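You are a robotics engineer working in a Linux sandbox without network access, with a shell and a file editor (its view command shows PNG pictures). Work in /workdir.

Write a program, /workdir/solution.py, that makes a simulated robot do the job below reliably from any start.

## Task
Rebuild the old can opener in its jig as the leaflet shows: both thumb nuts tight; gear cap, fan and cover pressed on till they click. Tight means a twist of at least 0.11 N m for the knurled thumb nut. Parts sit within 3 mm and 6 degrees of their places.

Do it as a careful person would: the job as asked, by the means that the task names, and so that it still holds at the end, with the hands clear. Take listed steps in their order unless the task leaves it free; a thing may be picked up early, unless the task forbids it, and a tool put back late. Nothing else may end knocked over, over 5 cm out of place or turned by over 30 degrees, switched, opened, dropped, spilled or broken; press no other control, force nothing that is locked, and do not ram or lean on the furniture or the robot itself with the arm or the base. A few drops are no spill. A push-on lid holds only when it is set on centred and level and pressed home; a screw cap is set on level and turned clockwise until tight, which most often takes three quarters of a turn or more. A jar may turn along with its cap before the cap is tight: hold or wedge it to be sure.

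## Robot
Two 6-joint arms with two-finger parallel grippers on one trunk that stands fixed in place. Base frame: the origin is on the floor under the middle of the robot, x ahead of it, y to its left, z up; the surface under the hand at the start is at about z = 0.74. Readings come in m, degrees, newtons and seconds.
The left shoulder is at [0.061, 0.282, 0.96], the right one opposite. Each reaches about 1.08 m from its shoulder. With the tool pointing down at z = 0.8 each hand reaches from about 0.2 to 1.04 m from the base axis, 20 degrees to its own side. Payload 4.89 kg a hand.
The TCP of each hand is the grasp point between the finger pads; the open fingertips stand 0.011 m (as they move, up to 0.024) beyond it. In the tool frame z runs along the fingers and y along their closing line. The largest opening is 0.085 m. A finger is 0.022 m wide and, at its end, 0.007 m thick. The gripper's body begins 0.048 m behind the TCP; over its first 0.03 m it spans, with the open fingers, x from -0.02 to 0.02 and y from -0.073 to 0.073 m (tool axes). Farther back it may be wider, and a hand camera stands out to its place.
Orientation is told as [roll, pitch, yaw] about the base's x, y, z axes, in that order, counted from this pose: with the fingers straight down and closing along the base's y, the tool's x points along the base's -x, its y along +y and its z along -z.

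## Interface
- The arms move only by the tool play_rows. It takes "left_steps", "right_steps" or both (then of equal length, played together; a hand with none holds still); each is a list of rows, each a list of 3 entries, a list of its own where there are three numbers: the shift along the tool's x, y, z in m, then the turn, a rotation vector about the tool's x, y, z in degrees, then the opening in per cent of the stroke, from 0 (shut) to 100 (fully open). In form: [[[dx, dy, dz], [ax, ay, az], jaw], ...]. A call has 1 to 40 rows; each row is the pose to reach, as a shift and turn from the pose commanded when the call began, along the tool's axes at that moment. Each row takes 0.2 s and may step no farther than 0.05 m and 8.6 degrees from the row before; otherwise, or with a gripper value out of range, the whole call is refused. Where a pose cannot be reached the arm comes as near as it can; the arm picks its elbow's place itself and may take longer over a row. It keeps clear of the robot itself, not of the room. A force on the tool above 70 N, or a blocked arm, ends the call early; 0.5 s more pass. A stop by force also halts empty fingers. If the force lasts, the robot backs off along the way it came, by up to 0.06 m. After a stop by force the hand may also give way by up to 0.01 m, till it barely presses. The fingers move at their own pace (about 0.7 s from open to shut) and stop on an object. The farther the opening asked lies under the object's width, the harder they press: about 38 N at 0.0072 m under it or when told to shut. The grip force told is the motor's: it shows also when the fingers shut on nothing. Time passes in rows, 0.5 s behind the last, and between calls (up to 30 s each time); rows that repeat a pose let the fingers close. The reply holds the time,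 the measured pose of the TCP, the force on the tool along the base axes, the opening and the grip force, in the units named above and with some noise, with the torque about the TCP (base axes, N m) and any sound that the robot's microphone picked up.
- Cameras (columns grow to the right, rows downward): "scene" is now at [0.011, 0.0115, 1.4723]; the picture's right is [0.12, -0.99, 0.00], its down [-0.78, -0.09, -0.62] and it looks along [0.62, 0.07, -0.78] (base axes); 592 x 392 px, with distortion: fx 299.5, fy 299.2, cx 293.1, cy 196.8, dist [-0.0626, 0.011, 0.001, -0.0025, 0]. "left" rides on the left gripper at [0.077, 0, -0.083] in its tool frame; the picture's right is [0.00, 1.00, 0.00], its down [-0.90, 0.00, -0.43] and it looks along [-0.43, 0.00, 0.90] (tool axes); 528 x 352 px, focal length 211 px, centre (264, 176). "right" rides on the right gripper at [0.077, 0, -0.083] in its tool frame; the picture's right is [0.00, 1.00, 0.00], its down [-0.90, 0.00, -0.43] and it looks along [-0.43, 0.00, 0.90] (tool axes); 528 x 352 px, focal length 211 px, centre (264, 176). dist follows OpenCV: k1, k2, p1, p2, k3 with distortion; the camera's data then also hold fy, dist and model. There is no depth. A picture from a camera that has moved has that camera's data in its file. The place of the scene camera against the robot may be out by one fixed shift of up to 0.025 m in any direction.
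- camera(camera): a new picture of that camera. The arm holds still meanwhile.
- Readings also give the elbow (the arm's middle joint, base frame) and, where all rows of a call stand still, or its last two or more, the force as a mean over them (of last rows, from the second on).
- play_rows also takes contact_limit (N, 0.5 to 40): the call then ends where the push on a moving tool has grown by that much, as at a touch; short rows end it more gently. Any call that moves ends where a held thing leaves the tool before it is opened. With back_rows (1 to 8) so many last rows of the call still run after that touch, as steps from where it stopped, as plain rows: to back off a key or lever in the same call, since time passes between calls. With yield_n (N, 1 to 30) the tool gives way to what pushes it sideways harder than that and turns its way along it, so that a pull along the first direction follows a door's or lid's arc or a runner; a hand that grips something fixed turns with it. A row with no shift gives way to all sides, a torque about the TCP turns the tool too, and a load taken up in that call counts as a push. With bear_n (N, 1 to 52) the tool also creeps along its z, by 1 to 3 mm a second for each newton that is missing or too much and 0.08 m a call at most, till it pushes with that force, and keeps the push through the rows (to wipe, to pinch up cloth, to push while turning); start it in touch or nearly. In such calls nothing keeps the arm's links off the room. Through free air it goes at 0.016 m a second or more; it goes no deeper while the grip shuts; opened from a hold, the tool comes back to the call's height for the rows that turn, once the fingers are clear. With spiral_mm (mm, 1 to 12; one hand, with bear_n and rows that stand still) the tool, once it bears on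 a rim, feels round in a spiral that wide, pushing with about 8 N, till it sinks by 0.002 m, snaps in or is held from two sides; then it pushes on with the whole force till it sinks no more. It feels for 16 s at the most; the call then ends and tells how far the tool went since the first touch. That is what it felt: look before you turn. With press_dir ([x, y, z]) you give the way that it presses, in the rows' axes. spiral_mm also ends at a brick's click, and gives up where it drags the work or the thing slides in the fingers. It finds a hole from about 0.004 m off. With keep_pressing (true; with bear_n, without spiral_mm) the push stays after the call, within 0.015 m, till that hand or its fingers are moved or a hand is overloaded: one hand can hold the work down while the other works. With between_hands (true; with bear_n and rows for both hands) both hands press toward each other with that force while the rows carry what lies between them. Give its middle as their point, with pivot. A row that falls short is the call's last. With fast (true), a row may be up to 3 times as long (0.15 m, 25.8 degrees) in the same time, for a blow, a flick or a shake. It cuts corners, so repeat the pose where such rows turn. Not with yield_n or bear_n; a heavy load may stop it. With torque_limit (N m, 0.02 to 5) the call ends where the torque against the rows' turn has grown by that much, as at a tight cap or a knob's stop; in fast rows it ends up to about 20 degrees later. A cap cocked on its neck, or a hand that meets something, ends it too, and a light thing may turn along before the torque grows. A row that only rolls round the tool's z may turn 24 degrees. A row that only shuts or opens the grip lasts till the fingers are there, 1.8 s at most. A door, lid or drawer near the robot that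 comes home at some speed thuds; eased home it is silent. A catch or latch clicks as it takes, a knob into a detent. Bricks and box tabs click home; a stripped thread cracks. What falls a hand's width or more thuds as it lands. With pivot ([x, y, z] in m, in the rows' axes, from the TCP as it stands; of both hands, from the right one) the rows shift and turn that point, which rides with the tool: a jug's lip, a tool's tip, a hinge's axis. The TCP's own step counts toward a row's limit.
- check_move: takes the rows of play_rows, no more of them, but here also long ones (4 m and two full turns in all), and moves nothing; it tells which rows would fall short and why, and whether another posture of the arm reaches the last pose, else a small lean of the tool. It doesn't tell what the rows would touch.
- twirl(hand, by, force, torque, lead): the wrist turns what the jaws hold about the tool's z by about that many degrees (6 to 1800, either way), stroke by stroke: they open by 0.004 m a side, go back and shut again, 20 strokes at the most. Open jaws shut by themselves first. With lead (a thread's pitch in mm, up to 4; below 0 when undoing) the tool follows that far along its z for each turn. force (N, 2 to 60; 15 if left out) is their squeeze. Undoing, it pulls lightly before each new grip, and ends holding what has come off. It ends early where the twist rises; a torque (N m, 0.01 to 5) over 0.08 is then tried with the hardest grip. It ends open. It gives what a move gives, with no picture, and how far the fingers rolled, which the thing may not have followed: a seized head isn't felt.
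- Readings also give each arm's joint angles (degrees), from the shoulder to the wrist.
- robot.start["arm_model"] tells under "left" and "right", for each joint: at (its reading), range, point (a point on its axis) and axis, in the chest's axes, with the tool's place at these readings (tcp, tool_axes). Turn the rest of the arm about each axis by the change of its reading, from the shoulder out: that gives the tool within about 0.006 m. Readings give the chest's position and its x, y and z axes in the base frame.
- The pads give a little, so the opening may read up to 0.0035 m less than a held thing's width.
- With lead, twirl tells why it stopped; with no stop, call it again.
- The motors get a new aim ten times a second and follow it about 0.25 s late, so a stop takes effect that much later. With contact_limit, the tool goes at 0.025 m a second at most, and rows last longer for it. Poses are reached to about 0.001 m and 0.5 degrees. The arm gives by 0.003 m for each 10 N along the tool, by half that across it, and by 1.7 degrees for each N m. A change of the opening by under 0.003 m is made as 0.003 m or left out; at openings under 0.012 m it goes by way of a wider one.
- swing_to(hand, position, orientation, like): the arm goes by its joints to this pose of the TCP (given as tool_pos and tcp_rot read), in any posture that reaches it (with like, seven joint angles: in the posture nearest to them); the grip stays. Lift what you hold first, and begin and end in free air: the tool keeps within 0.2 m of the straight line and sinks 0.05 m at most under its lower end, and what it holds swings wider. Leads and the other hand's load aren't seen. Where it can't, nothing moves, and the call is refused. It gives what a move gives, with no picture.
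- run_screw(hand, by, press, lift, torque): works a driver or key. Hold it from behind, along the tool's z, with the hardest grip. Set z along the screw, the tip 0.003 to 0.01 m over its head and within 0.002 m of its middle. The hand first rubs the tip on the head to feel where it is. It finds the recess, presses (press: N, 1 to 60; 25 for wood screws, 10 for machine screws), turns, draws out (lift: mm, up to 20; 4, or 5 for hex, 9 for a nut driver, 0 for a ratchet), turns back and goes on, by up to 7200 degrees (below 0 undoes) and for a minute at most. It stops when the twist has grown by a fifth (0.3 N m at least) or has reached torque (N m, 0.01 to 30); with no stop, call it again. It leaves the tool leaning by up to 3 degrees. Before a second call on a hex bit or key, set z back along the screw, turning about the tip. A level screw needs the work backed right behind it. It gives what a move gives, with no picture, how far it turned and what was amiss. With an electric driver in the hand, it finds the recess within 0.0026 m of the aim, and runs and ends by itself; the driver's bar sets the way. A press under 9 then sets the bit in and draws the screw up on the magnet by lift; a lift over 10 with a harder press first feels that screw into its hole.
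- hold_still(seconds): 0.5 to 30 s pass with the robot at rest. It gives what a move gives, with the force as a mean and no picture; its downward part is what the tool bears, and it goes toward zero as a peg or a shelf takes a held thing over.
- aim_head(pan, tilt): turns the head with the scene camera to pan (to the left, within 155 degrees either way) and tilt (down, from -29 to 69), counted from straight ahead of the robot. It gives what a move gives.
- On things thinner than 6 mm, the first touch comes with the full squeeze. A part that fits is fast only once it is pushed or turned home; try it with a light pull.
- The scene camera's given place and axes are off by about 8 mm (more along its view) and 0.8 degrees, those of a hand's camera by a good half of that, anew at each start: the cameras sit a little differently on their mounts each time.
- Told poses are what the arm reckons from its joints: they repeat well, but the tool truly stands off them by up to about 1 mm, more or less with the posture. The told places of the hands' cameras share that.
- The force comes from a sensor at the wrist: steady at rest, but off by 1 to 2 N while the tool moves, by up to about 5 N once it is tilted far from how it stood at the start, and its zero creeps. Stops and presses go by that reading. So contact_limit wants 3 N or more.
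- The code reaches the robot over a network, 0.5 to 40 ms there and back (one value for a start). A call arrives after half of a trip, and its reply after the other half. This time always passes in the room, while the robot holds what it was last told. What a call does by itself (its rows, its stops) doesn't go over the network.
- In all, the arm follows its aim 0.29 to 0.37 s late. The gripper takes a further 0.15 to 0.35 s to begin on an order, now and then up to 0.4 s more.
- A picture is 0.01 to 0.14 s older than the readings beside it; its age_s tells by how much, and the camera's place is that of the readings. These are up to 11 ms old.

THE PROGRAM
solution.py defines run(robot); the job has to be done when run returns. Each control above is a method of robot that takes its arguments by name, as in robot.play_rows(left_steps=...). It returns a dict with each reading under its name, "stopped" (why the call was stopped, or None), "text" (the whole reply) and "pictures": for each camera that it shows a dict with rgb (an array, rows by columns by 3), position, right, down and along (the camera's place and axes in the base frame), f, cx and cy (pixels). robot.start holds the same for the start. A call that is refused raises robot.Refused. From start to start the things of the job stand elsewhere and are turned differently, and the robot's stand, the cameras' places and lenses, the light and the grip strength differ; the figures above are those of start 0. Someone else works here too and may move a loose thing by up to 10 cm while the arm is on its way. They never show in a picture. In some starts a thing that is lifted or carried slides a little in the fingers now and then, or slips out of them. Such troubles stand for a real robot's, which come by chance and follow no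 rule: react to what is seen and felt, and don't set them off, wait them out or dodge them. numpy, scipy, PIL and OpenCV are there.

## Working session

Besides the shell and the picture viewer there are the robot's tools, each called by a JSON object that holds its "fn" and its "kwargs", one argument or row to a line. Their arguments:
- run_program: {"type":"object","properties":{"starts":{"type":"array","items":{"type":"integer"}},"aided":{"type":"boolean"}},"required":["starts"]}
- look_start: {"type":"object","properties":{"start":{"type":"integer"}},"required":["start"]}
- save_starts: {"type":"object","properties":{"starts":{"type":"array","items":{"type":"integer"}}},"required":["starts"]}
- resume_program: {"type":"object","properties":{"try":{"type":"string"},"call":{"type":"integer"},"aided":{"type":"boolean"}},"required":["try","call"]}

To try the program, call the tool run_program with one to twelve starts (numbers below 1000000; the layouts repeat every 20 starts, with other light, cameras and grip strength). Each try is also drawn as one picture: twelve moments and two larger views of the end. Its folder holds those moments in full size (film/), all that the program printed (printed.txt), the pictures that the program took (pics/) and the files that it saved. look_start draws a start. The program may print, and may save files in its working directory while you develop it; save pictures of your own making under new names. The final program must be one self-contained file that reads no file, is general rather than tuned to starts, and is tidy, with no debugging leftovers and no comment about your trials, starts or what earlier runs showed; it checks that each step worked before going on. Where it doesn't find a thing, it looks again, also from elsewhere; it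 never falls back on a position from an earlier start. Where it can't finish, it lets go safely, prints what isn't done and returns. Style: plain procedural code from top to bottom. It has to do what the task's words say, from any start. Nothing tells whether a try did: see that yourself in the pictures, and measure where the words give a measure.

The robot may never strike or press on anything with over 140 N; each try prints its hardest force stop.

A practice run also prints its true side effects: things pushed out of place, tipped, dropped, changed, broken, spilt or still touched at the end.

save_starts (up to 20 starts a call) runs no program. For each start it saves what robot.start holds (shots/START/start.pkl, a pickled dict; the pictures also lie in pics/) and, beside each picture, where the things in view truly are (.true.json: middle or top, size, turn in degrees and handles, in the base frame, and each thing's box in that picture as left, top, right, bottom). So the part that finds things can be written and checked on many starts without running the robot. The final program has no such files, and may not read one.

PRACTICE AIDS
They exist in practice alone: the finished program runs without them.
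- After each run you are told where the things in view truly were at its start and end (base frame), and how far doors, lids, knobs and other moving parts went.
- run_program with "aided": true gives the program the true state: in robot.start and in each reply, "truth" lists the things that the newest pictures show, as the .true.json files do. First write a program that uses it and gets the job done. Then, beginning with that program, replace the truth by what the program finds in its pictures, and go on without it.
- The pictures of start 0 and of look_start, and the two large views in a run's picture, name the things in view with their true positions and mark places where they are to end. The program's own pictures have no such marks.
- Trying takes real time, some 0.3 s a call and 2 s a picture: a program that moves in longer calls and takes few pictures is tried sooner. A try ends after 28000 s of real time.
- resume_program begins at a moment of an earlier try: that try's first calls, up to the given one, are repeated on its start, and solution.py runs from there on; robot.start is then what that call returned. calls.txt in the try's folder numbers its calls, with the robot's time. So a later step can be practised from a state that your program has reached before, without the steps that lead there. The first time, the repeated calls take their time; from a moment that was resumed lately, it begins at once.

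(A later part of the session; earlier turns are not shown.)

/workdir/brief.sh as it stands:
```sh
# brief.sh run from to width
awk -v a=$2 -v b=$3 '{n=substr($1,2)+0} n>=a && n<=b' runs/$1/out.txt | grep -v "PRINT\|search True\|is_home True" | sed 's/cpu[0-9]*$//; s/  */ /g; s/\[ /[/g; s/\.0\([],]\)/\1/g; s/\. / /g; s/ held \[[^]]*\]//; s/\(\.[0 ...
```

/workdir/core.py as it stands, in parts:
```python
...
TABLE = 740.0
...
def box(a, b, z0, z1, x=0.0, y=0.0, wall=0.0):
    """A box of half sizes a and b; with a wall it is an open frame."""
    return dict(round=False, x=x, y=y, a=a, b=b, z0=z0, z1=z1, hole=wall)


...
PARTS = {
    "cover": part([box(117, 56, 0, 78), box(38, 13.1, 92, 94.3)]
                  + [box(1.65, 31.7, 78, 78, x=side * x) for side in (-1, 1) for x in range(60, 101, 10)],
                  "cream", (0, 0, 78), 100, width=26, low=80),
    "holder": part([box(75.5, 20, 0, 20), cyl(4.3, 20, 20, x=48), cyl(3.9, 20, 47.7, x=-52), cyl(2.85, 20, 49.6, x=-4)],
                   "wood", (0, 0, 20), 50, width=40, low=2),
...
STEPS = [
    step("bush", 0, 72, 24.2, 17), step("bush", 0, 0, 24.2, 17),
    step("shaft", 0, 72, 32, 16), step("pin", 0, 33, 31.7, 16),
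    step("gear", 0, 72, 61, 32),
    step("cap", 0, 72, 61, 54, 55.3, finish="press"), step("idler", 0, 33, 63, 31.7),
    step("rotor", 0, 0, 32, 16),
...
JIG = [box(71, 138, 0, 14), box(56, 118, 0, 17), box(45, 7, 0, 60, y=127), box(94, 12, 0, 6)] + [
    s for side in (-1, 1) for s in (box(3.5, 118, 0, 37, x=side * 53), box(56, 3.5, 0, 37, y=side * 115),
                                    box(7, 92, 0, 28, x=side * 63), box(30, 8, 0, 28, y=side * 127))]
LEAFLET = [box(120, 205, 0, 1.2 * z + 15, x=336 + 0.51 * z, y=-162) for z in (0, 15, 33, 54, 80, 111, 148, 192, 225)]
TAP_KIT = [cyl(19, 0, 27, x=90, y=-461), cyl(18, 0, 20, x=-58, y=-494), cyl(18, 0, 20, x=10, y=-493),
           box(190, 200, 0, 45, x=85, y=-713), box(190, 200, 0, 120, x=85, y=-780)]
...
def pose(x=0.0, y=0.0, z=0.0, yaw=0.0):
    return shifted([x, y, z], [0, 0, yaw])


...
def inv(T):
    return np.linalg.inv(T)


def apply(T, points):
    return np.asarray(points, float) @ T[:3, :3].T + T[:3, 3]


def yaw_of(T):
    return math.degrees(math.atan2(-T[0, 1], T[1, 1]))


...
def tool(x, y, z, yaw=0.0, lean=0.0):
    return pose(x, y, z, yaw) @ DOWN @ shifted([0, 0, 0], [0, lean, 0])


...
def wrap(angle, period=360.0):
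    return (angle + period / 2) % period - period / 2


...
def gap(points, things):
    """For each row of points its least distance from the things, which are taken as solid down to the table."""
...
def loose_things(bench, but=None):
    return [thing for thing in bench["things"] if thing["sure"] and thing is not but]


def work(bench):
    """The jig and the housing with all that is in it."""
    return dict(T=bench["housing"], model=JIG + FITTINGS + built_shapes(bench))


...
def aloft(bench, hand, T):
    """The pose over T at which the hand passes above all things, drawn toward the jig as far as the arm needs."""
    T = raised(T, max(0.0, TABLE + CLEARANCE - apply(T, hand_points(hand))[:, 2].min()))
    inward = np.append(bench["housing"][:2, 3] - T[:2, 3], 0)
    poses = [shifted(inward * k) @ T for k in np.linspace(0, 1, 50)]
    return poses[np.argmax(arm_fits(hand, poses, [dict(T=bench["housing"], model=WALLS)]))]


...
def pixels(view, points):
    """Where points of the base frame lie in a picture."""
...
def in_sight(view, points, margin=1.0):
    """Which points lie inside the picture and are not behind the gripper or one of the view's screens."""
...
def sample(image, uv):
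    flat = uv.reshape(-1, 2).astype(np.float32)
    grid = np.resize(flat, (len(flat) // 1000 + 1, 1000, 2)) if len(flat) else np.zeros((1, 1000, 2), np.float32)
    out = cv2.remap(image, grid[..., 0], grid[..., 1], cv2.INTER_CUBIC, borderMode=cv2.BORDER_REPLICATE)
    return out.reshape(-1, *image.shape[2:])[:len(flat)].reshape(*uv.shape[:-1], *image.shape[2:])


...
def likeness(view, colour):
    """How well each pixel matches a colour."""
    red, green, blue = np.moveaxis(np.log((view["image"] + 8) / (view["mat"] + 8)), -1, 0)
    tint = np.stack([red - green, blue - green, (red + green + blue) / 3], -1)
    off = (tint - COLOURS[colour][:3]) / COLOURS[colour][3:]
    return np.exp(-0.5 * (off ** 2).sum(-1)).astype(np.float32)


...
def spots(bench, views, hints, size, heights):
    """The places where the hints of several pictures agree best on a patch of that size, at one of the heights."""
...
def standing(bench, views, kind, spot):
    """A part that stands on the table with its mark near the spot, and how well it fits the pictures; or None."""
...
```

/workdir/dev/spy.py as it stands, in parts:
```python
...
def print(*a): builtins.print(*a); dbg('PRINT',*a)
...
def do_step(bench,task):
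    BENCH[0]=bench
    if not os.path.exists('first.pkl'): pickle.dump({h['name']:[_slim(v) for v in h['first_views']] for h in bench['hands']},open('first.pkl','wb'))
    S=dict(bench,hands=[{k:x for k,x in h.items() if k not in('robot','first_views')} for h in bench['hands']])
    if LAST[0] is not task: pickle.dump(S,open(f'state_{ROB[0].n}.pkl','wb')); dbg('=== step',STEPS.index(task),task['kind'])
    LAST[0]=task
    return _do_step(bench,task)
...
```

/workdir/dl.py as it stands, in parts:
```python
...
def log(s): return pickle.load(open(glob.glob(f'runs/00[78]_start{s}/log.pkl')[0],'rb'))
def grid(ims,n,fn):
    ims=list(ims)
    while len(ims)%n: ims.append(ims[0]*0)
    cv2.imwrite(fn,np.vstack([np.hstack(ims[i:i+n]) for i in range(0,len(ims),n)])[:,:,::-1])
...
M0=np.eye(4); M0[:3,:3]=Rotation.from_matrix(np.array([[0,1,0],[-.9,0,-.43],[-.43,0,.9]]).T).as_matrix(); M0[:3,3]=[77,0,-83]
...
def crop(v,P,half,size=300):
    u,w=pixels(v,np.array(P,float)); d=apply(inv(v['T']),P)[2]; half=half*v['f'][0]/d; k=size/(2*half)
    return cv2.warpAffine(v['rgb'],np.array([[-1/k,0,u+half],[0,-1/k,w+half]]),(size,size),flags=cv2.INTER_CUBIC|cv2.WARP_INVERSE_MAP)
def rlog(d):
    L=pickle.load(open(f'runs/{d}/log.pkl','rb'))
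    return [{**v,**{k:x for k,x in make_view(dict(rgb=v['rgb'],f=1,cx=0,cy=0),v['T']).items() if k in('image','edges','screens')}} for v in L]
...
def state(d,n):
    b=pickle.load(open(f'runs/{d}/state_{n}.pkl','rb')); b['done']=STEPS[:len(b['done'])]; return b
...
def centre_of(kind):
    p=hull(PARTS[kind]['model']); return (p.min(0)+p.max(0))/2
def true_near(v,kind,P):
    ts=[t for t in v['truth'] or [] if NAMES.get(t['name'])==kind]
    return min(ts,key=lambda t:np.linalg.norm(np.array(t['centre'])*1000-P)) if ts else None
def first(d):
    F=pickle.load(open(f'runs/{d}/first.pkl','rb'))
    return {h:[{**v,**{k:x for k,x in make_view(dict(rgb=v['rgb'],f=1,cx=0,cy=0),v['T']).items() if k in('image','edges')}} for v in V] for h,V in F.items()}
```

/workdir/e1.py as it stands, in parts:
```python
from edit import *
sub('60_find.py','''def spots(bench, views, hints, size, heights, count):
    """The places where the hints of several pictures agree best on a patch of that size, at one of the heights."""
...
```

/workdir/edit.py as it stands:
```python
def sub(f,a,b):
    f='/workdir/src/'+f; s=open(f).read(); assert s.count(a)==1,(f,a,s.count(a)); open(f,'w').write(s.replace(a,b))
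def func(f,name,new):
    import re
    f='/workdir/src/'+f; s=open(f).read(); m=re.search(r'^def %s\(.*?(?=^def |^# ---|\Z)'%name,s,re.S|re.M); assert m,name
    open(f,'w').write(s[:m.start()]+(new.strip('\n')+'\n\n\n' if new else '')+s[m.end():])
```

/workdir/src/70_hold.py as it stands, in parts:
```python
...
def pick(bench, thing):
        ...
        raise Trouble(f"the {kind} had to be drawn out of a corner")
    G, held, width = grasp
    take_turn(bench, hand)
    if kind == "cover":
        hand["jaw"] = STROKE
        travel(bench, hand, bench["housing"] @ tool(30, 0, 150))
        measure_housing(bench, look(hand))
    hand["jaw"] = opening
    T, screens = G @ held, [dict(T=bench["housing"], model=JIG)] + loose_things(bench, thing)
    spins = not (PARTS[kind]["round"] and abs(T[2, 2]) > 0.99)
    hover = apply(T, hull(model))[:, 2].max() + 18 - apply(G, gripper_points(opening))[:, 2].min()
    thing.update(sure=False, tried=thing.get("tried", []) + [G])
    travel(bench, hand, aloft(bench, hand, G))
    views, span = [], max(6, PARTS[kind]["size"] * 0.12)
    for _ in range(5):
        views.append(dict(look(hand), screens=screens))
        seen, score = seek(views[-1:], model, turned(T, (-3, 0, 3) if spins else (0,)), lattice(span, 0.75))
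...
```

{"fn": "run_program", "kwargs": {
  "starts": [9,12,14,15],
  "aided": true
}}

```text
start 9: the program ran to its end; ended at 1521 s after 669 calls; force stops 0; side effects: none; picture: runs/024_start9/film.png
truly, at the start (base frame, m): bronze bush middle [0.53, 0.192, 0.747], turned -70.0 degrees; bronze bush middle [0.544, 0.146, 0.747], turned 94.0 degrees; thick drive shaft middle [0.666, 0.407, 0.766], turned -99.0 degrees; thin idler pin middle [0.658, 0.36, 0.767], turned -99.0 degrees; large drive gear middle [0.672, 0.519, 0.749], turned -123.0 degrees; red idler gear middle [0.772, 0.276, 0.753], turned -2.0 degrees; motor rotor middle [0.584, 0.362, 0.782], turned -171.0 degrees; brass spacer middle [0.561, -0.247, 0.75], turned -35.0 degrees; motor stator middle [0.664, -0.112, 0.755], turned -111.0 degrees; bearing bridge middle [0.809, -0.183, 0.744], turned 160.0 degrees; micro switch block middle [0.455, 0.015, 0.751], turned -168.0 degrees; iron foot weight middle [0.81, 0.131, 0.756], turned 169.0 degrees; gear retaining cap middle [0.591, 0.428, 0.745], turned 57.0 degrees; knurled thumb nut middle [0.633, -0.219, 0.745], turned -76.0 degrees; knurled thumb nut middle [0.489, -0.274, 0.745], turned -4.0 degrees; blue cooling fan middle [0.781, -0.29, 0.746], turned -178.0 degrees
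truly, at the end (base frame, m): can opener cover middle [0.66, 0.099, 0.818], turned 90.0 degrees; shaft holder middle [0.663, 0.355, 0.75], turned -99.0 degrees; knurled bonnet nut middle [0.6, -0.395, 0.748], turned -90.0 degrees; blue cartridge middle [0.6, -0.465, 0.774], turned -90.0 degrees; knurled bonnet nut middle [0.67, -0.395, 0.748], turned -90.0 degrees; domed spout nut middle [0.75, -0.36, 0.753], turned -90.0 degrees; red cartridge middle [0.6, -0.52, 0.774], turned -90.0 degrees; cartridge holder middle [0.6, -0.52, 0.746], turned -90.0 degrees; acrylic knob middle [0.745, -0.43, 0.756], turned -90.0 degrees; rubber valve seat middle [0.68, -0.515, 0.746], turned -90.0 degrees; spray diverter middle [0.6, -0.575, 0.761], turned -90.0 degrees
Trying again, as the bush is not where it was.
Trying again, as test inversion.
Trying again, as the cap does not click.
Trying again, as the rotor is not where it was.
The can opener is rebuilt.

start 12: the program ran to its end; ended at 1134 s after 457 calls; force stops 0; side effects: none; picture: runs/024_start12/film.png
truly, at the start (base frame, m): bronze bush middle [0.511, 0.148, 0.747], turned -99.0 degrees; bronze bush middle [0.505, 0.359, 0.747], turned 169.0 degrees; thick drive shaft middle [0.645, 0.389, 0.766], turned -117.0 degrees; thin idler pin middle [0.623, 0.346, 0.767], turned -117.0 degrees; large drive gear middle [0.443, 0.115, 0.749], turned -67.0 degrees; red idler gear middle [0.621, 0.545, 0.753], turned 72.0 degrees; motor rotor middle [0.516, 0.494, 0.782], turned -17.0 degrees; brass spacer middle [0.786, -0.281, 0.75], turned 170.0 degrees; brass spacer middle [0.704, -0.149, 0.75], turned -114.0 degrees; motor stator middle [0.461, -0.251, 0.755], turned 19.0 degrees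; bearing bridge middle [0.803, 0.014, 0.744], turned 123.0 degrees; micro switch block middle [0.651, -0.254, 0.751], turned -46.0 degrees; iron foot weight middle [0.804, 0.112, 0.756], turned 27.0 degrees; gear retaining cap middle [0.706, 0.379, 0.745], turned -81.0 degrees; knurled thumb nut middle [0.615, -0.088, 0.745], turned -180.0 degrees; knurled thumb nut middle [0.526, -0.162, 0.745], turned 158.0 degrees
truly, at the end (base frame, m): can opener cover middle [0.661, 0.101, 0.818], turned -90.0 degrees; shaft holder middle [0.621, 0.343, 0.75], turned -117.0 degrees; knurled bonnet nut middle [0.6, -0.395, 0.748], turned -90.0 degrees; blue cartridge middle [0.6, -0.465, 0.774], turned -90.0 degrees; knurled bonnet nut middle [0.67, -0.395, 0.748], turned -90.0 degrees; domed spout nut middle [0.75, -0.36, 0.753], turned -90.0 degrees; red cartridge middle [0.6, -0.52, 0.774], turned -90.0 degrees; cartridge holder middle [0.6, -0.52, 0.746], turned -90.0 degrees; acrylic knob middle [0.745, -0.43, 0.756], turned -90.0 degrees; rubber valve seat middle [0.68, -0.515, 0.746], turned -90.0 degrees
The can opener is rebuilt.

start 14: the program ran to its end; ended at 896 s after 400 calls; force stops 0; side effects: none; picture: runs/024_start14/film.png
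truly, at the start (base frame, m): bronze bush middle [0.483, 0.238, 0.747], turned 102.0 degrees; bronze bush middle [0.819, 0.037, 0.747], turned -92.0 degrees; thick drive shaft middle [0.632, 0.346, 0.766], turned -76.0 degrees; large drive gear middle [0.507, 0.039, 0.749], turned 89.0 degrees; red idler gear middle [0.499, 0.324, 0.753], turned -97.0 degrees; motor rotor middle [0.518, 0.161, 0.782], turned -107.0 degrees; brass spacer middle [0.688, -0.302, 0.75], turned -21.0 degrees; brass spacer middle [0.485, -0.068, 0.75], turned 145.0 degrees; motor stator middle [0.629, -0.143, 0.755], turned 126.0 degrees; bearing bridge middle [0.497, -0.324, 0.744], turned 62.0 degrees; micro switch block middle [0.772, -0.289, 0.751], turned -143.0 degrees; iron foot weight middle [0.776, -0.136, 0.756], turned 100.0 degrees; gear retaining cap middle [0.455, 0.439, 0.745], turned 60.0 degrees; knurled thumb nut middle [0.817, -0.305, 0.745], turned 87.0 degrees; knurled thumb nut middle [0.845, -0.132, 0.745], turned 47.0 degrees; blue cooling fan middle [0.444, -0.12, 0.746], turned -87.0 degrees
truly, at the end (base frame, m): can opener cover middle [0.659, 0.05, 0.818], turned 90.0 degrees; shaft holder middle [0.644, 0.296, 0.75], turned -76.0 degrees; knurled bonnet nut middle [0.6, -0.445, 0.748], turned -90.0 degrees; blue cartridge middle [0.6, -0.515, 0.774], turned -90.0 degrees; knurled bonnet nut middle [0.67, -0.445, 0.748], turned -90.0 degrees; domed spout nut middle [0.75, -0.41, 0.753], turned -90.0 degrees; red cartridge middle [0.6, -0.57, 0.774], turned -90.0 degrees; cartridge holder middle [0.6, -0.57, 0.746], turned -90.0 degrees; acrylic knob middle [0.745, -0.48, 0.756], turned -90.0 degrees; rubber valve seat middle [0.68, -0.565, 0.746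], turned -90.0 degrees
Trying again, as the idler is not where it was.
The can opener is rebuilt.

start 15: the program ran to its end; ended at 921 s after 403 calls; force stops 0; side effects: none; picture: runs/024_start15/film.png
truly, at the start (base frame, m): bronze bush middle [0.468, 0.245, 0.747], turned 148.0 degrees; bronze bush middle [0.469, 0.293, 0.747], turned 10.0 degrees; thick drive shaft middle [0.655, 0.288, 0.766], turned -95.0 degrees; thin idler pin middle [0.651, 0.24, 0.767], turned -95.0 degrees; large drive gear middle [0.828, 0.038, 0.749], turned -86.0 degrees; red idler gear middle [0.751, 0.217, 0.753], turned 160.0 degrees; motor rotor middle [0.484, 0.047, 0.782], turned 56.0 degrees; brass spacer middle [0.766, 0.056, 0.75], turned 142.0 degrees; brass spacer middle [0.561, -0.122, 0.75], turned 176.0 degrees; motor stator middle [0.439, -0.071, 0.755], turned 54.0 degrees; bearing bridge middle [0.703, -0.208, 0.744], turned -16.0 degrees; micro switch block middle [0.601, -0.223, 0.751], turned -175.0 degrees; iron foot weight middle [0.811, -0.06, 0.756], turned -100.0 degrees; gear retaining cap middle [0.796, 0.31, 0.745], turned 92.0 degrees; knurled thumb nut middle [0.793, -0.406, 0.745], turned 79.0 degrees; knurled thumb nut middle [0.82, -0.261, 0.745], turned -70.0 degrees
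truly, at the end (base frame, m): can opener cover middle [0.659, 0.001, 0.818], turned -90.0 degrees; shaft holder middle [0.65, 0.236, 0.75], turned -95.0 degrees; knurled bonnet nut middle [0.6, -0.495, 0.748], turned -90.0 degrees; blue cartridge middle [0.6, -0.565, 0.774], turned -90.0 degrees; knurled bonnet nut middle [0.67, -0.495, 0.748], turned -90.0 degrees; domed spout nut middle [0.75, -0.46, 0.753], turned -90.0 degrees; red cartridge middle [0.6, -0.62, 0.774], turned -90.0 degrees; cartridge holder middle [0.6, -0.62, 0.746], turned -90.0 degrees; acrylic knob middle [0.745, -0.53, 0.756], turned -90.0 degrees; rubber valve seat middle [0.68, -0.615, 0.746], turned -90.0 degrees
The can opener is rebuilt.
```

```bash
cd /workdir && cat > audit.py <<'EOF'
from dl import *
for d in sys.argv[1:]:
    L=pickle.load(open(f'runs/{d}/log.pkl','rb')); worst={}
    for v in L:
        done=v.get('done') or STEPS[:v['step'] or 0]
        for task in done+([STEPS[len(done)]] if v['tag']=='is_home' and len(done)<18 else []):
            k=task['kind']; c=apply(v['H']@pose(task['x'],task['y'],task['seat'],task['yaw']),centre_of(k)); t=true_near(v,k,c)
            if t and np.linalg.norm(np.array(t['centre'])*1000-c)<15:
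                e=np.array(t['centre'])*1000-c; worst[STEPS.index(task)]=(k,e,t['tilt'],wrap(t.get('turn',t.get('yaw',0))-yaw_of(v['H'])-task['yaw'],180) if not PARTS[k]['round'] else 0)
    s=' '.join('%s(%.1f,%.1f,t%d,y%.0f)'%(k,np.hypot(*e[:2]),e[2],ti,y) for i,(k,e,ti,y) in sorted(worst.items()) if np.hypot(*e[:2])>1.3 or abs(e[2])>1.1 or ti>1 or abs(y)>2)
    txt=open(f'runs/{d}/out.txt').read()
    mins={c:min(map(float,re.findall(r' %s(0\.\d\d)'%c,txt))) for c in 'mi'}
    ps=[min(map(float,re.findall(r' p(0\.\d\d)',l))) for l in txt.split('\n') if ' pick ' in l and 'TROUBLE' not in l]
    sp=[]; 
    for l in txt.split('\n'):
        if '=== step' in l: k=l.split()[-1]
        if 'SPIRAL' in l: sp.append(k+'*%d'%l.count('SPIRAL'))
    print(d,len(worst),s,'| min',mins,'p',min(ps),'spiral',*sp,'| clicks',txt.count('snap'),'crack' if 'crack' in txt else '')
EOF
python3 - <<'EOF'
import pickle
L=pickle.load(open('/workdir/runs/024_start12/log.pkl','rb')); print(L[-3]['truth'][0])
EOF
python3 audit.py 022_start4 023_start7 023_start10 023_start11 024_start9 024_start12 024_start14 024_start15; grep -h "TOUCH z" runs/024*/out.txt | cut -c1-200 | head; grep "=== step" runs/024_start12/out.txt | awk '{printf "%s:%s ",$6,$2}'
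```

```text
{'name': 'bronze bush', 'centre': [0.661, 0.101, 0.764], 'size': [0.018, 0.018, 0.015], 'yaw': -100.0, 'tilt': 0, 'foot_top_z': [0.757, 0.772]}
022_start4 18 idler(1.3,-0.7,t0,y0) weight(1.3,0.0,t0,y0) | min {'m': 0.72, 'i': 0.6} p 0.61 spiral | clicks 3 
023_start7 18 bush(1.3,-0.5,t0,y0) | min {'m': 0.71, 'i': 0.55} p 0.59 spiral | clicks 3 
023_start10 18  | min {'m': 0.73, 'i': 0.65} p 0.53 spiral | clicks 3 
023_start11 18 weight(1.4,0.0,t0,y-0) | min {'m': 0.66, 'i': 0.56} p 0.64 spiral | clicks 3 
024_start9 18  | min {'m': 0.7, 'i': 0.6} p 0.44 spiral weight*1 | clicks 3 
024_start12 17  | min {'m': 0.74, 'i': 0.63} p 0.63 spiral | clicks 3 
024_start14 18 bush(1.6,-0.5,t0,y0) shaft(1.3,0.1,t0,y0) pin(2.2,0.2,t0,y0) switch(1.6,-0.5,t0,y1) | min {'m': 0.72, 'i': 0.65} p 0.61 spiral | clicks 3 
024_start15 18  | min {'m': 0.7, 'i': 0.58} p 0.65 spiral | clicks 3 
#158 t322 pick shaft left at [-193.06  245.55    3.9 ] yaw 44 lean -35 w 8.0 held [-20.19   0.    41.53] p0.73 p0.77 TOUCH z26.2 lean-35 F[ 2.9  2.3 -0.9] cpu0
bush:t350 bush:t382 shaft:t407 pin:t436 gear:t463 cap:t491 idler:t521 rotor:t550 spacer:t579 spacer:t614 stator:t644 bridge:t679 nut:t709 nut:t853 fan:t990 switch:t1023 weight:t1053 cover:t1087 
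```

View /workdir/runs/024_start12/film.png

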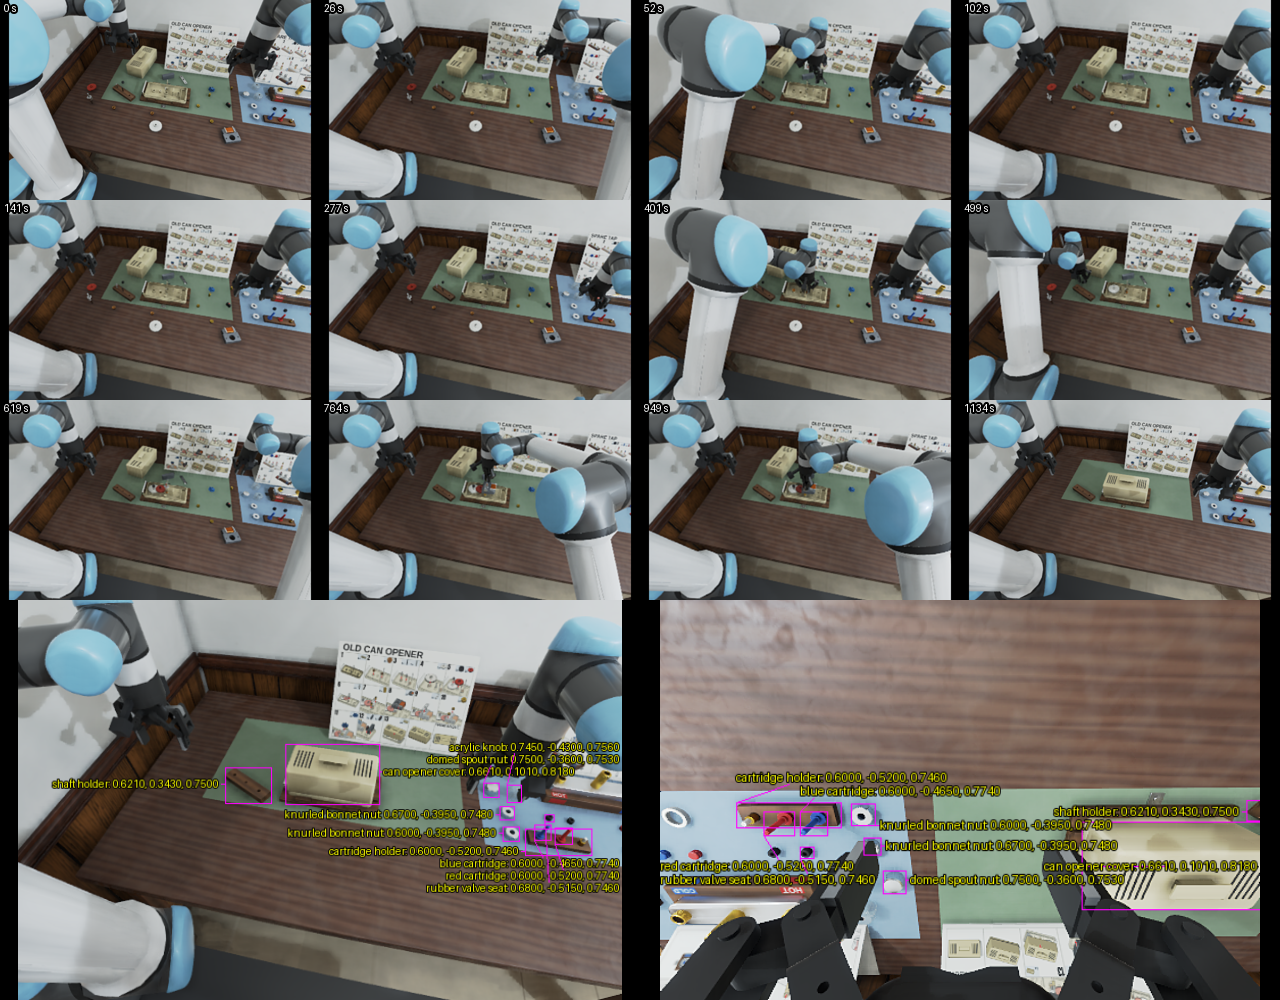

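```bash
cd /workdir && sh brief.sh 024_start12 0 150 200 | sed 's/, (\[[^)]*)\]/]/' | head -14; grep "p0.4" runs/024_start9/out.txt | cut -c1-170; cat t1.py | head -30
```

```text
#25 t34 calibrate [660.1 100.1 740 ] yaw 0.0 res 0.2 g0.6 
#50 t70 calibrate [659.9 99.8 740 ] yaw 0.0 res 0.2 g0.7 
#50 t70 take_stock unsure ['idler'] 
#57 t114 inspect idler spot [-150 0 17.] -> None TRUE [([-39, 445, 13], 0)] 
#80 t152 inspect idler spot [-63 42 58.] -> None TRUE [([-39, 445, 13], 0)] 
#86 t196 inspect idler spot [-45 87 5.] -> None TRUE [([-39, 445, 13], 0)] 
#93 t242 inspect idler spot [-66 -498 44.] -> None TRUE [([-39, 445, 13], 0)] 
#99 t285 inspect idler spot [-72 -477 78.] -> None TRUE [([-39, 445, 13], 0)] 
#122 t350 inspect idler spot [-66 441 22.] -> [-39 445 13.] tilt 0 TRUE [([-39, 445, 13], 0)] 
#122 t350 === step 0 bush
#128 t366 pick bush left at [-154.5 259.3 0 ] yaw -0 lean 0 w 17.7 p0.8 p0.8 
#132 t376 insert foot [-0.1 72.1 16.8] w 17.7 H [659.8 100.3 ] 0.0 m0.8 s16.9[0 -0.3 1.3] 
#136 t382 === step 1 bush
#142 t392 pick bush left at [-148.6 47.8 0 ] yaw 0 lean 0 w 17.7 p0.8 p0.8 
#259 t540 pick shaft left at [ 0.02 71.41 16.  ] yaw -40 lean 0 w 8.0 held [-0.59  0.   48.2 ] p0.46 p0.44 cpu0
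from dl import *
TH=pickle.load(open('things.pkl','rb'))
for d in sys.argv[1:]:
    s=int(d.split('start')[1])%20; t0=time.time(); F=first(d); n=min(int(re.findall(r'state_(\d+)',f)[0]) for f in glob.glob(f'runs/{d}/state_*.pkl'))
    bench=dict(state(d,n),things=[],done=[]); take_stock(bench,F['right']+F['left'])
    bad=[t['kind'] for t in TH[s] if not any(o['kind']==t['kind'] and o['sure'] and np.linalg.norm((o['T']-t['T'])[:2,3])<3 and (PARTS[t['kind']]['round'] or abs(wrap(yaw_of(o['T'])-yaw_of(t['T']),360 if t['kind']=='stator' else 180))<3) for o in bench['things'])]
    print(d,'%.0fs'%(time.time()-t0),'bad',bad,'unsure',[o['kind'] for o in bench['things'] if not o['sure']],flush=True)
```

```bash
cd /workdir && cat > t22.py <<'EOF'
from dl import *
import core
d='024_start12'; F=first(d); b=dict(state(d,122),things=[],done=[]); V=F['right']+F['left']
P=apply(b['housing'],[-39,445,17])
for v in V: v['screens']=[]
hints=[likeness(v,'red') for v in V]
S=spots(b,V,hints,27,(17,)); print([apply(inv(b['housing']),s).round()[:2].tolist() for s in S[:20]])
ims=[]
for v,h in zip(V,hints):
    if in_sight(v,P[None],4)[0]:
        print(np.linalg.norm(v['T'][:3,3]-P).round(),sample(h,pixels(v,P[None]+[[15,0,0]])),np.log((sample(v['image'],pixels(v,P[None]+[[15,0,0]]))+8)/(v['mat']+8)))
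        ims+=[crop(v,P,90,240),crop(dict(v,rgb=(np.dstack([h]*3)*255).astype(np.uint8)),P,90,240)]
grid(ims,6,'v/a.png'); print(standing(b,V,'idler',P))
EOF
python3 t22.py | cut -c1-400
```

```text
[[-39.0, 444.0], [-6.0, -354.0]]
311.0 [0.92] [[ 0.48 -0.48 -0.5 ]]
None
```

```bash
cd /workdir && cat > t23.py <<'EOF'
from dl import *
TH=pickle.load(open('things.pkl','rb')); O={**pickle.load(open('o1','rb')),**pickle.load(open('o2','rb'))}
P=np.array([apply(inv(O[s]['housing']),t['T'][:3,3]) for s in O for t in O[s]['things'] if t['kind']!='cover']); print(P.min(0),P.max(0))
def cover(plan,H):
    b=dict(housing=H); V=[]
    for sd in (-1,1):
        h=dict(side=sd,shoulder=np.array([60,420*sd,960.]),jaw=85,width=85,load=None)
        for x,y,lean,*yaw in plan:
            T=aloft(b,h,pose(*H[:2,3])@tool(x,y*sd,TABLE+200,yaw[0]*sd if yaw else 0,lean))
            V.append(dict(T=T@M0,tool=T,width=85,f=np.array([211,211.]),centre=np.array([263.5,175.5]),dist=None,image=np.zeros((352,528)),screens=[dict(T=H,model=[box(56,134,0,36)]+LEAFLET+TAP_KIT)]))
    x,y=np.meshgrid(np.arange(-300,281,20.),np.arange(-500,521,20.),indexing='ij'); G=apply(H,np.stack([x,y,0*x+12],-1).reshape(-1,3))
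    n=sum(in_sight(v,G,4.0)&(np.linalg.norm(G-v['T'][:3,3],axis=1)<430) for v in V); n[gap(G[:,None],V[0]['screens'])<5]=-1
    return n.reshape(x.shape)
plan=eval(sys.argv[1])
for H in (pose(660,100,TABLE),):
    n=cover(plan,H); print('\n'.join(''.join('#' if k<0 else str(min(k,9)) if k<2 else '.' if k>2 else ':' for k in r[::-1]) for r in n[::-1]))
for H in (pose(610,0,TABLE),pose(760,0,TABLE),pose(710,100,TABLE)): n=cover(plan,H); print((n==0).sum(),(n==1).sum(),end=' | ')
EOF
python3 t23.py "((120, 100, 0), (120, 100, -20), (120, 280, -20), (120, 300, 0), (-40, 300, 0), (-40, 100, 0), (-200, 100, 0), (-200, 300, 0))"
```

```text
[-270.35 -452.85    0.  ] [206.9  445.28   4.  ]
111111:::...............#####################0:11111
:11111::................#####################0:11111
::1111:.................#####################1:1111:
:::111:.................#####################.:111::
::::::.........................................:::::
:::::...........................................::::
:::::...........................................::::
::::::.........................................:::::
:::::...........................................::1:
.::::...........................................###1
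..:::...........................................###.
...:::.............:#############:.............:::..
::::::.............:#############:.............:::::
:::::..............:#############:..............::##
::::::.............:#############:.............:::##
::::::.............:#############:.............:::::
11111:.............1#############1.............:11##
:1111:..............#############..............:11##
::111:.........................................:111#
:::111.........................................111::
::::::.........................................:::::
::::::.........................................:::::
::::::.........................................:::::
::::::.........................................:::::
11111::::::::::.......................::::::::::1111
11111::::::::::.......................::::::::::1111
11111::::::::::.......................::::::::::1111
111111::::::::::.....................::::::::::11111
111111::::::::::.....................::::::::::11111
1111111::::::::::.........:.........::::::::::111111
2 127 | 2 127 | 2 127 | 
```

```bash
cd /workdir && python3 t23.py "((120, 100, 0), (120, 100, -20), (120, 290, -20), (120, 310, 0), (20, 360, 0), (-40, 100, 0), (-200, 100, 0), (-200, 320, 0), (-90, 330, 0))" | tail -31
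```

```text
111111:::...............#####################0:11111
111:::..................#####################1.:::11
:1::::..................#####################..::::1
::1:::..................#####################..:::1:
:::...............................................::
:::...............................................::
:::...............................................::
:::...............................................::
:::..............................................:1:
................................................###:
................................................###.
....................#############...................
:::::..............:#############:..............::::
.:::................#############................:##
....................#############.................##
....................#############...................
:::::..............:#############:..............::##
:::::...............#############...............::##
.::::...........................................:::#
..:::...........................................:::.
....................................................
::::::.........................................:::::
::::::.........................................:::::
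::::::.........................................:::::
:::::...........................................::::
:::::...........................................::::
11111::::::::::.......................::::::::::1111
111111::::::::::..........:..........::::::::::11111
111111::::::::::..........:..........::::::::::11111
1111111::::::::::........:::........::::::::::111111
1 66 | 1 66 | 1 66 | 
```

```bash
cd /workdir && cat > e2.py <<'EOF'
from edit import *
sub('60_find.py','''((120, 100, 0), (120, 100, -20), (120, 280, -20), (120, 300, 0), (-40, 300, 0), (-40, 100, 0),
                       (-200, 100, 0), (-200, 300, 0)):''','''((120, 100, 0), (120, 100, -20), (120, 290, -20), (120, 310, 0), (20, 360, 0), (-40, 100, 0),
                       (-200, 100, 0), (-200, 320, 0), (-90, 330, 0)):''')
sub('70_hold.py','''[dict(T=bench["housing"], model=JIG)] + loose_things(bench, thing)''','''[work(bench)] + loose_things(bench, thing)''')
EOF
python3 e2.py && python3 mk.py && ls runs/024_start12/pics | head -4; cat t5.py | head -20; python3 t5.py 022_start4 022_start5 023_start7 023_start10 023_start11 024_start9 024_start12 024_start14 024_start15 | cut -c1-300
```

```text
000_left.json
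000_left.png
000_right.json
000_right.png
from dl import *
for d in sys.argv[1:]:
    L=pickle.load(open(f'runs/{d}/log.pkl','rb')); out=[]
    for v in [v for v in L if v['tag']=='insert']:
        ld=v['load']; T=v['tool']@ld['held']; c=apply(T,centre_of(ld['kind'])); t=true_near(v,ld['kind'],c)
        if t:
            e=(np.array(t['centre'])*1000-c)@v['tool'][:3,:3]
            out.append(f"{ld['kind']}#{v['n']}({e[0]:.1f},{e[1]:.1f},{e[2]:.1f}|{t['tilt']:.0f})")
        else: out.append(ld['kind']+'?')
    print(d,' '.join(out))
022_start4 bush#58(0.2,-0.5,-0.1|0) bush#72(0.3,-0.4,-0.4|1) shaft#90(0.0,0.1,-0.6|0) pin#104(0.3,-0.6,10.3|1) gear#119(0.3,-0.6,-0.4|1) cap#133(-0.8,-0.3,-0.2|0) idler#149(-0.4,-0.4,-0.0|0) rotor#180(0.2,1.0,0.4|0) spacer#194(0.2,0.9,-0.4|0) spacer#210(-0.1,1.0,0.2|0) stator#225(0.8,-0.4,0.1|1) bri
022_start5 bush#58(0.3,-0.2,-0.1|0) bush#72(-0.1,0.7,0.0|0) shaft#87(0.1,0.1,-0.1|0) pin#275(1.1,0.0,0.4|0) gear#290(-0.0,-0.6,-0.4|1) cap#305(-0.1,0.5,0.0|0) idler#322(-0.3,0.4,0.0|0) rotor#351(0.2,-0.2,-0.4|0) spacer#366(0.0,-0.1,-1.3|0) spacer#380(0.2,0.2,-0.0|1) stator#427(0.3,-0.4,0.0|0) bridge
023_start7 bush#58(-0.3,0.5,-0.2|0) bush#72(-0.6,0.2,-0.4|0) shaft#86(-0.2,0.8,-0.5|0) pin#100(-0.5,-0.2,-0.6|0) gear#134(-0.7,0.4,0.4|0) cap#148(0.9,-0.0,-0.3|0) idler#188(-0.5,0.0,0.5|0) rotor#205(-0.5,-0.2,-0.4|0) spacer#220(-0.7,-0.3,-0.3|1) spacer#235(0.1,0.6,-0.2|0) stator#250(-0.1,0.1,-0.4|0)
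023_start10 bush#94(0.3,0.5,-0.4|0) bush#110(0.5,0.6,-0.5|1) shaft#125(0.8,0.1,0.7|1) pin#139(0.7,-0.3,0.0|1) gear#153(0.2,0.0,0.2|0) cap#181(1.1,-0.1,-0.4|0) idler#196(0.6,-0.4,-0.4|1) rotor#210(0.9,0.4,0.7|0) spacer#225(-0.2,0.4,-0.5|1) spacer#240(0.1,-0.1,-0.2|1) stator#256(0.7,-0.4,-0.3|0) bridg
023_start11 bush#58(-0.0,-0.5,-0.1|1) bush#73(-0.0,-0.1,-0.5|0) shaft#87(-0.2,0.2,-0.5|1) pin#101(0.4,0.1,0.2|0) gear#115(-0.3,-0.0,-0.6|1) cap#130(0.1,-0.8,-0.6|1) idler#146(0.1,-0.5,0.5|1) rotor#160(-0.0,0.2,0.4|0) spacer#175(-0.9,0.1,0.1|1) spacer#189(-0.5,0.1,0.3|0) stator#204(-0.2,0.2,0.5|0) br
024_start9 bush#58(0.1,-0.0,0.3|0) bush#105(0.4,-0.4,0.4|0) shaft#179(0.1,-0.6,-0.1|180) pin#195(0.3,-0.4,-0.1|0) gear#210(-0.7,-0.4,-0.0|0) cap#224(0.8,-0.5,-0.0|0) shaft#321(-0.5,-0.2,-0.5|1) gear#341(-0.8,0.3,0.4|0) cap#362(0.1,-0.4,0.3|0) idler#377(-0.2,-0.8,-0.6|0) rotor#439(0.1,0.0,0.0|0) spac
024_start12 bush#130(-0.4,-0.4,0.0|1) bush#144(-0.3,0.6,-0.2|0) shaft#158(-0.6,0.3,-0.4|1) pin#172(-0.2,0.1,-0.6|1) gear#186(0.1,0.5,-0.2|1) cap#200(0.4,0.0,0.4|0) idler#216(-0.2,-0.1,0.2|0) rotor#230(0.7,0.4,0.3|0) spacer#245(0.1,-0.6,0.1|1) spacer#260(-0.4,-0.9,4.4|1) stator#274(-0.5,0.5,0.3|0) br
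024_start14 bush#58(0.6,0.2,0.3|0) bush#74(-0.9,-1.1,-0.1|0) shaft#89(0.3,0.5,-0.3|0) pin#103(0.8,0.8,-0.6|0) gear#118(-1.1,-0.7,-0.2|1) cap#135(0.7,-0.1,-0.1|0) idler#163(-0.3,-0.0,-0.4|0) rotor#179(1.1,0.7,0.1|0) spacer#194(-0.7,-1.0,0.1|0) spacer#209(-0.6,-0.9,0.1|1) stator#223(2.0,-0.6,-0.1|0) b
024_start15 bush#59(0.4,0.1,-0.1|1) bush#75(0.9,-0.1,-0.5|0) shaft#89(-0.1,0.9,-0.4|0) pin#103(0.2,0.3,-0.5|0) gear#117(0.3,0.4,-0.8|0) cap#133(0.7,-0.1,-0.5|0) idler#149(-0.0,0.2,0.3|0) rotor#163(0.2,0.1,-0.0|0) spacer#177(0.7,-0.0,-0.5|1) spacer#192(-1.0,-1.2,-0.2|1) stator#206(-0.2,-0.1,-0.3|0) b
```

```bash
cd /workdir && ls && wc -l src/*.py solution.py
```

```text
A.pkl
__pycache__
a1
a2
audit.py
ba0.py
brief.sh
cal0.npy
cals.pkl
cals_told.pkl
cals_tool.pkl
core.py
core_old.py
dev
dev_old
dl.py
e1.py
e2.py
edit.py
eng.py
fitb.py
fitbase.py
fitparts.py
geo.py
lib0.py
mk.py
mkthings.py
o1
o15a
o15b
o18a
o18b
o2
oa
ob
pics
rs.py
runs
shots
show.sh
solution.py
src
src_ctx4
src_old
start0
t1.py
t10.py
t11.py
t12.py
t13.py
t14.py
t15.py
t16.py
t17.py
t18.py
t19.py
t2.py
t20.py
t21.py
t22.py
t23.py
t3.py
t4.py
t5.py
t6.py
t7.py
t8.py
t9.py
tcal.py
things.pkl
v
    30 src/10_head.py
    99 src/20_shapes.py
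   132 src/30_geom.py
    90 src/35_room.py
   127 src/40_arm.py
   152 src/50_eye.py
    37 src/55_cal.py
   314 src/60_find.py
   212 src/70_hold.py
   148 src/80_fit.py
    47 src/90_run.py
  1386 solution.py
  2774 total
```

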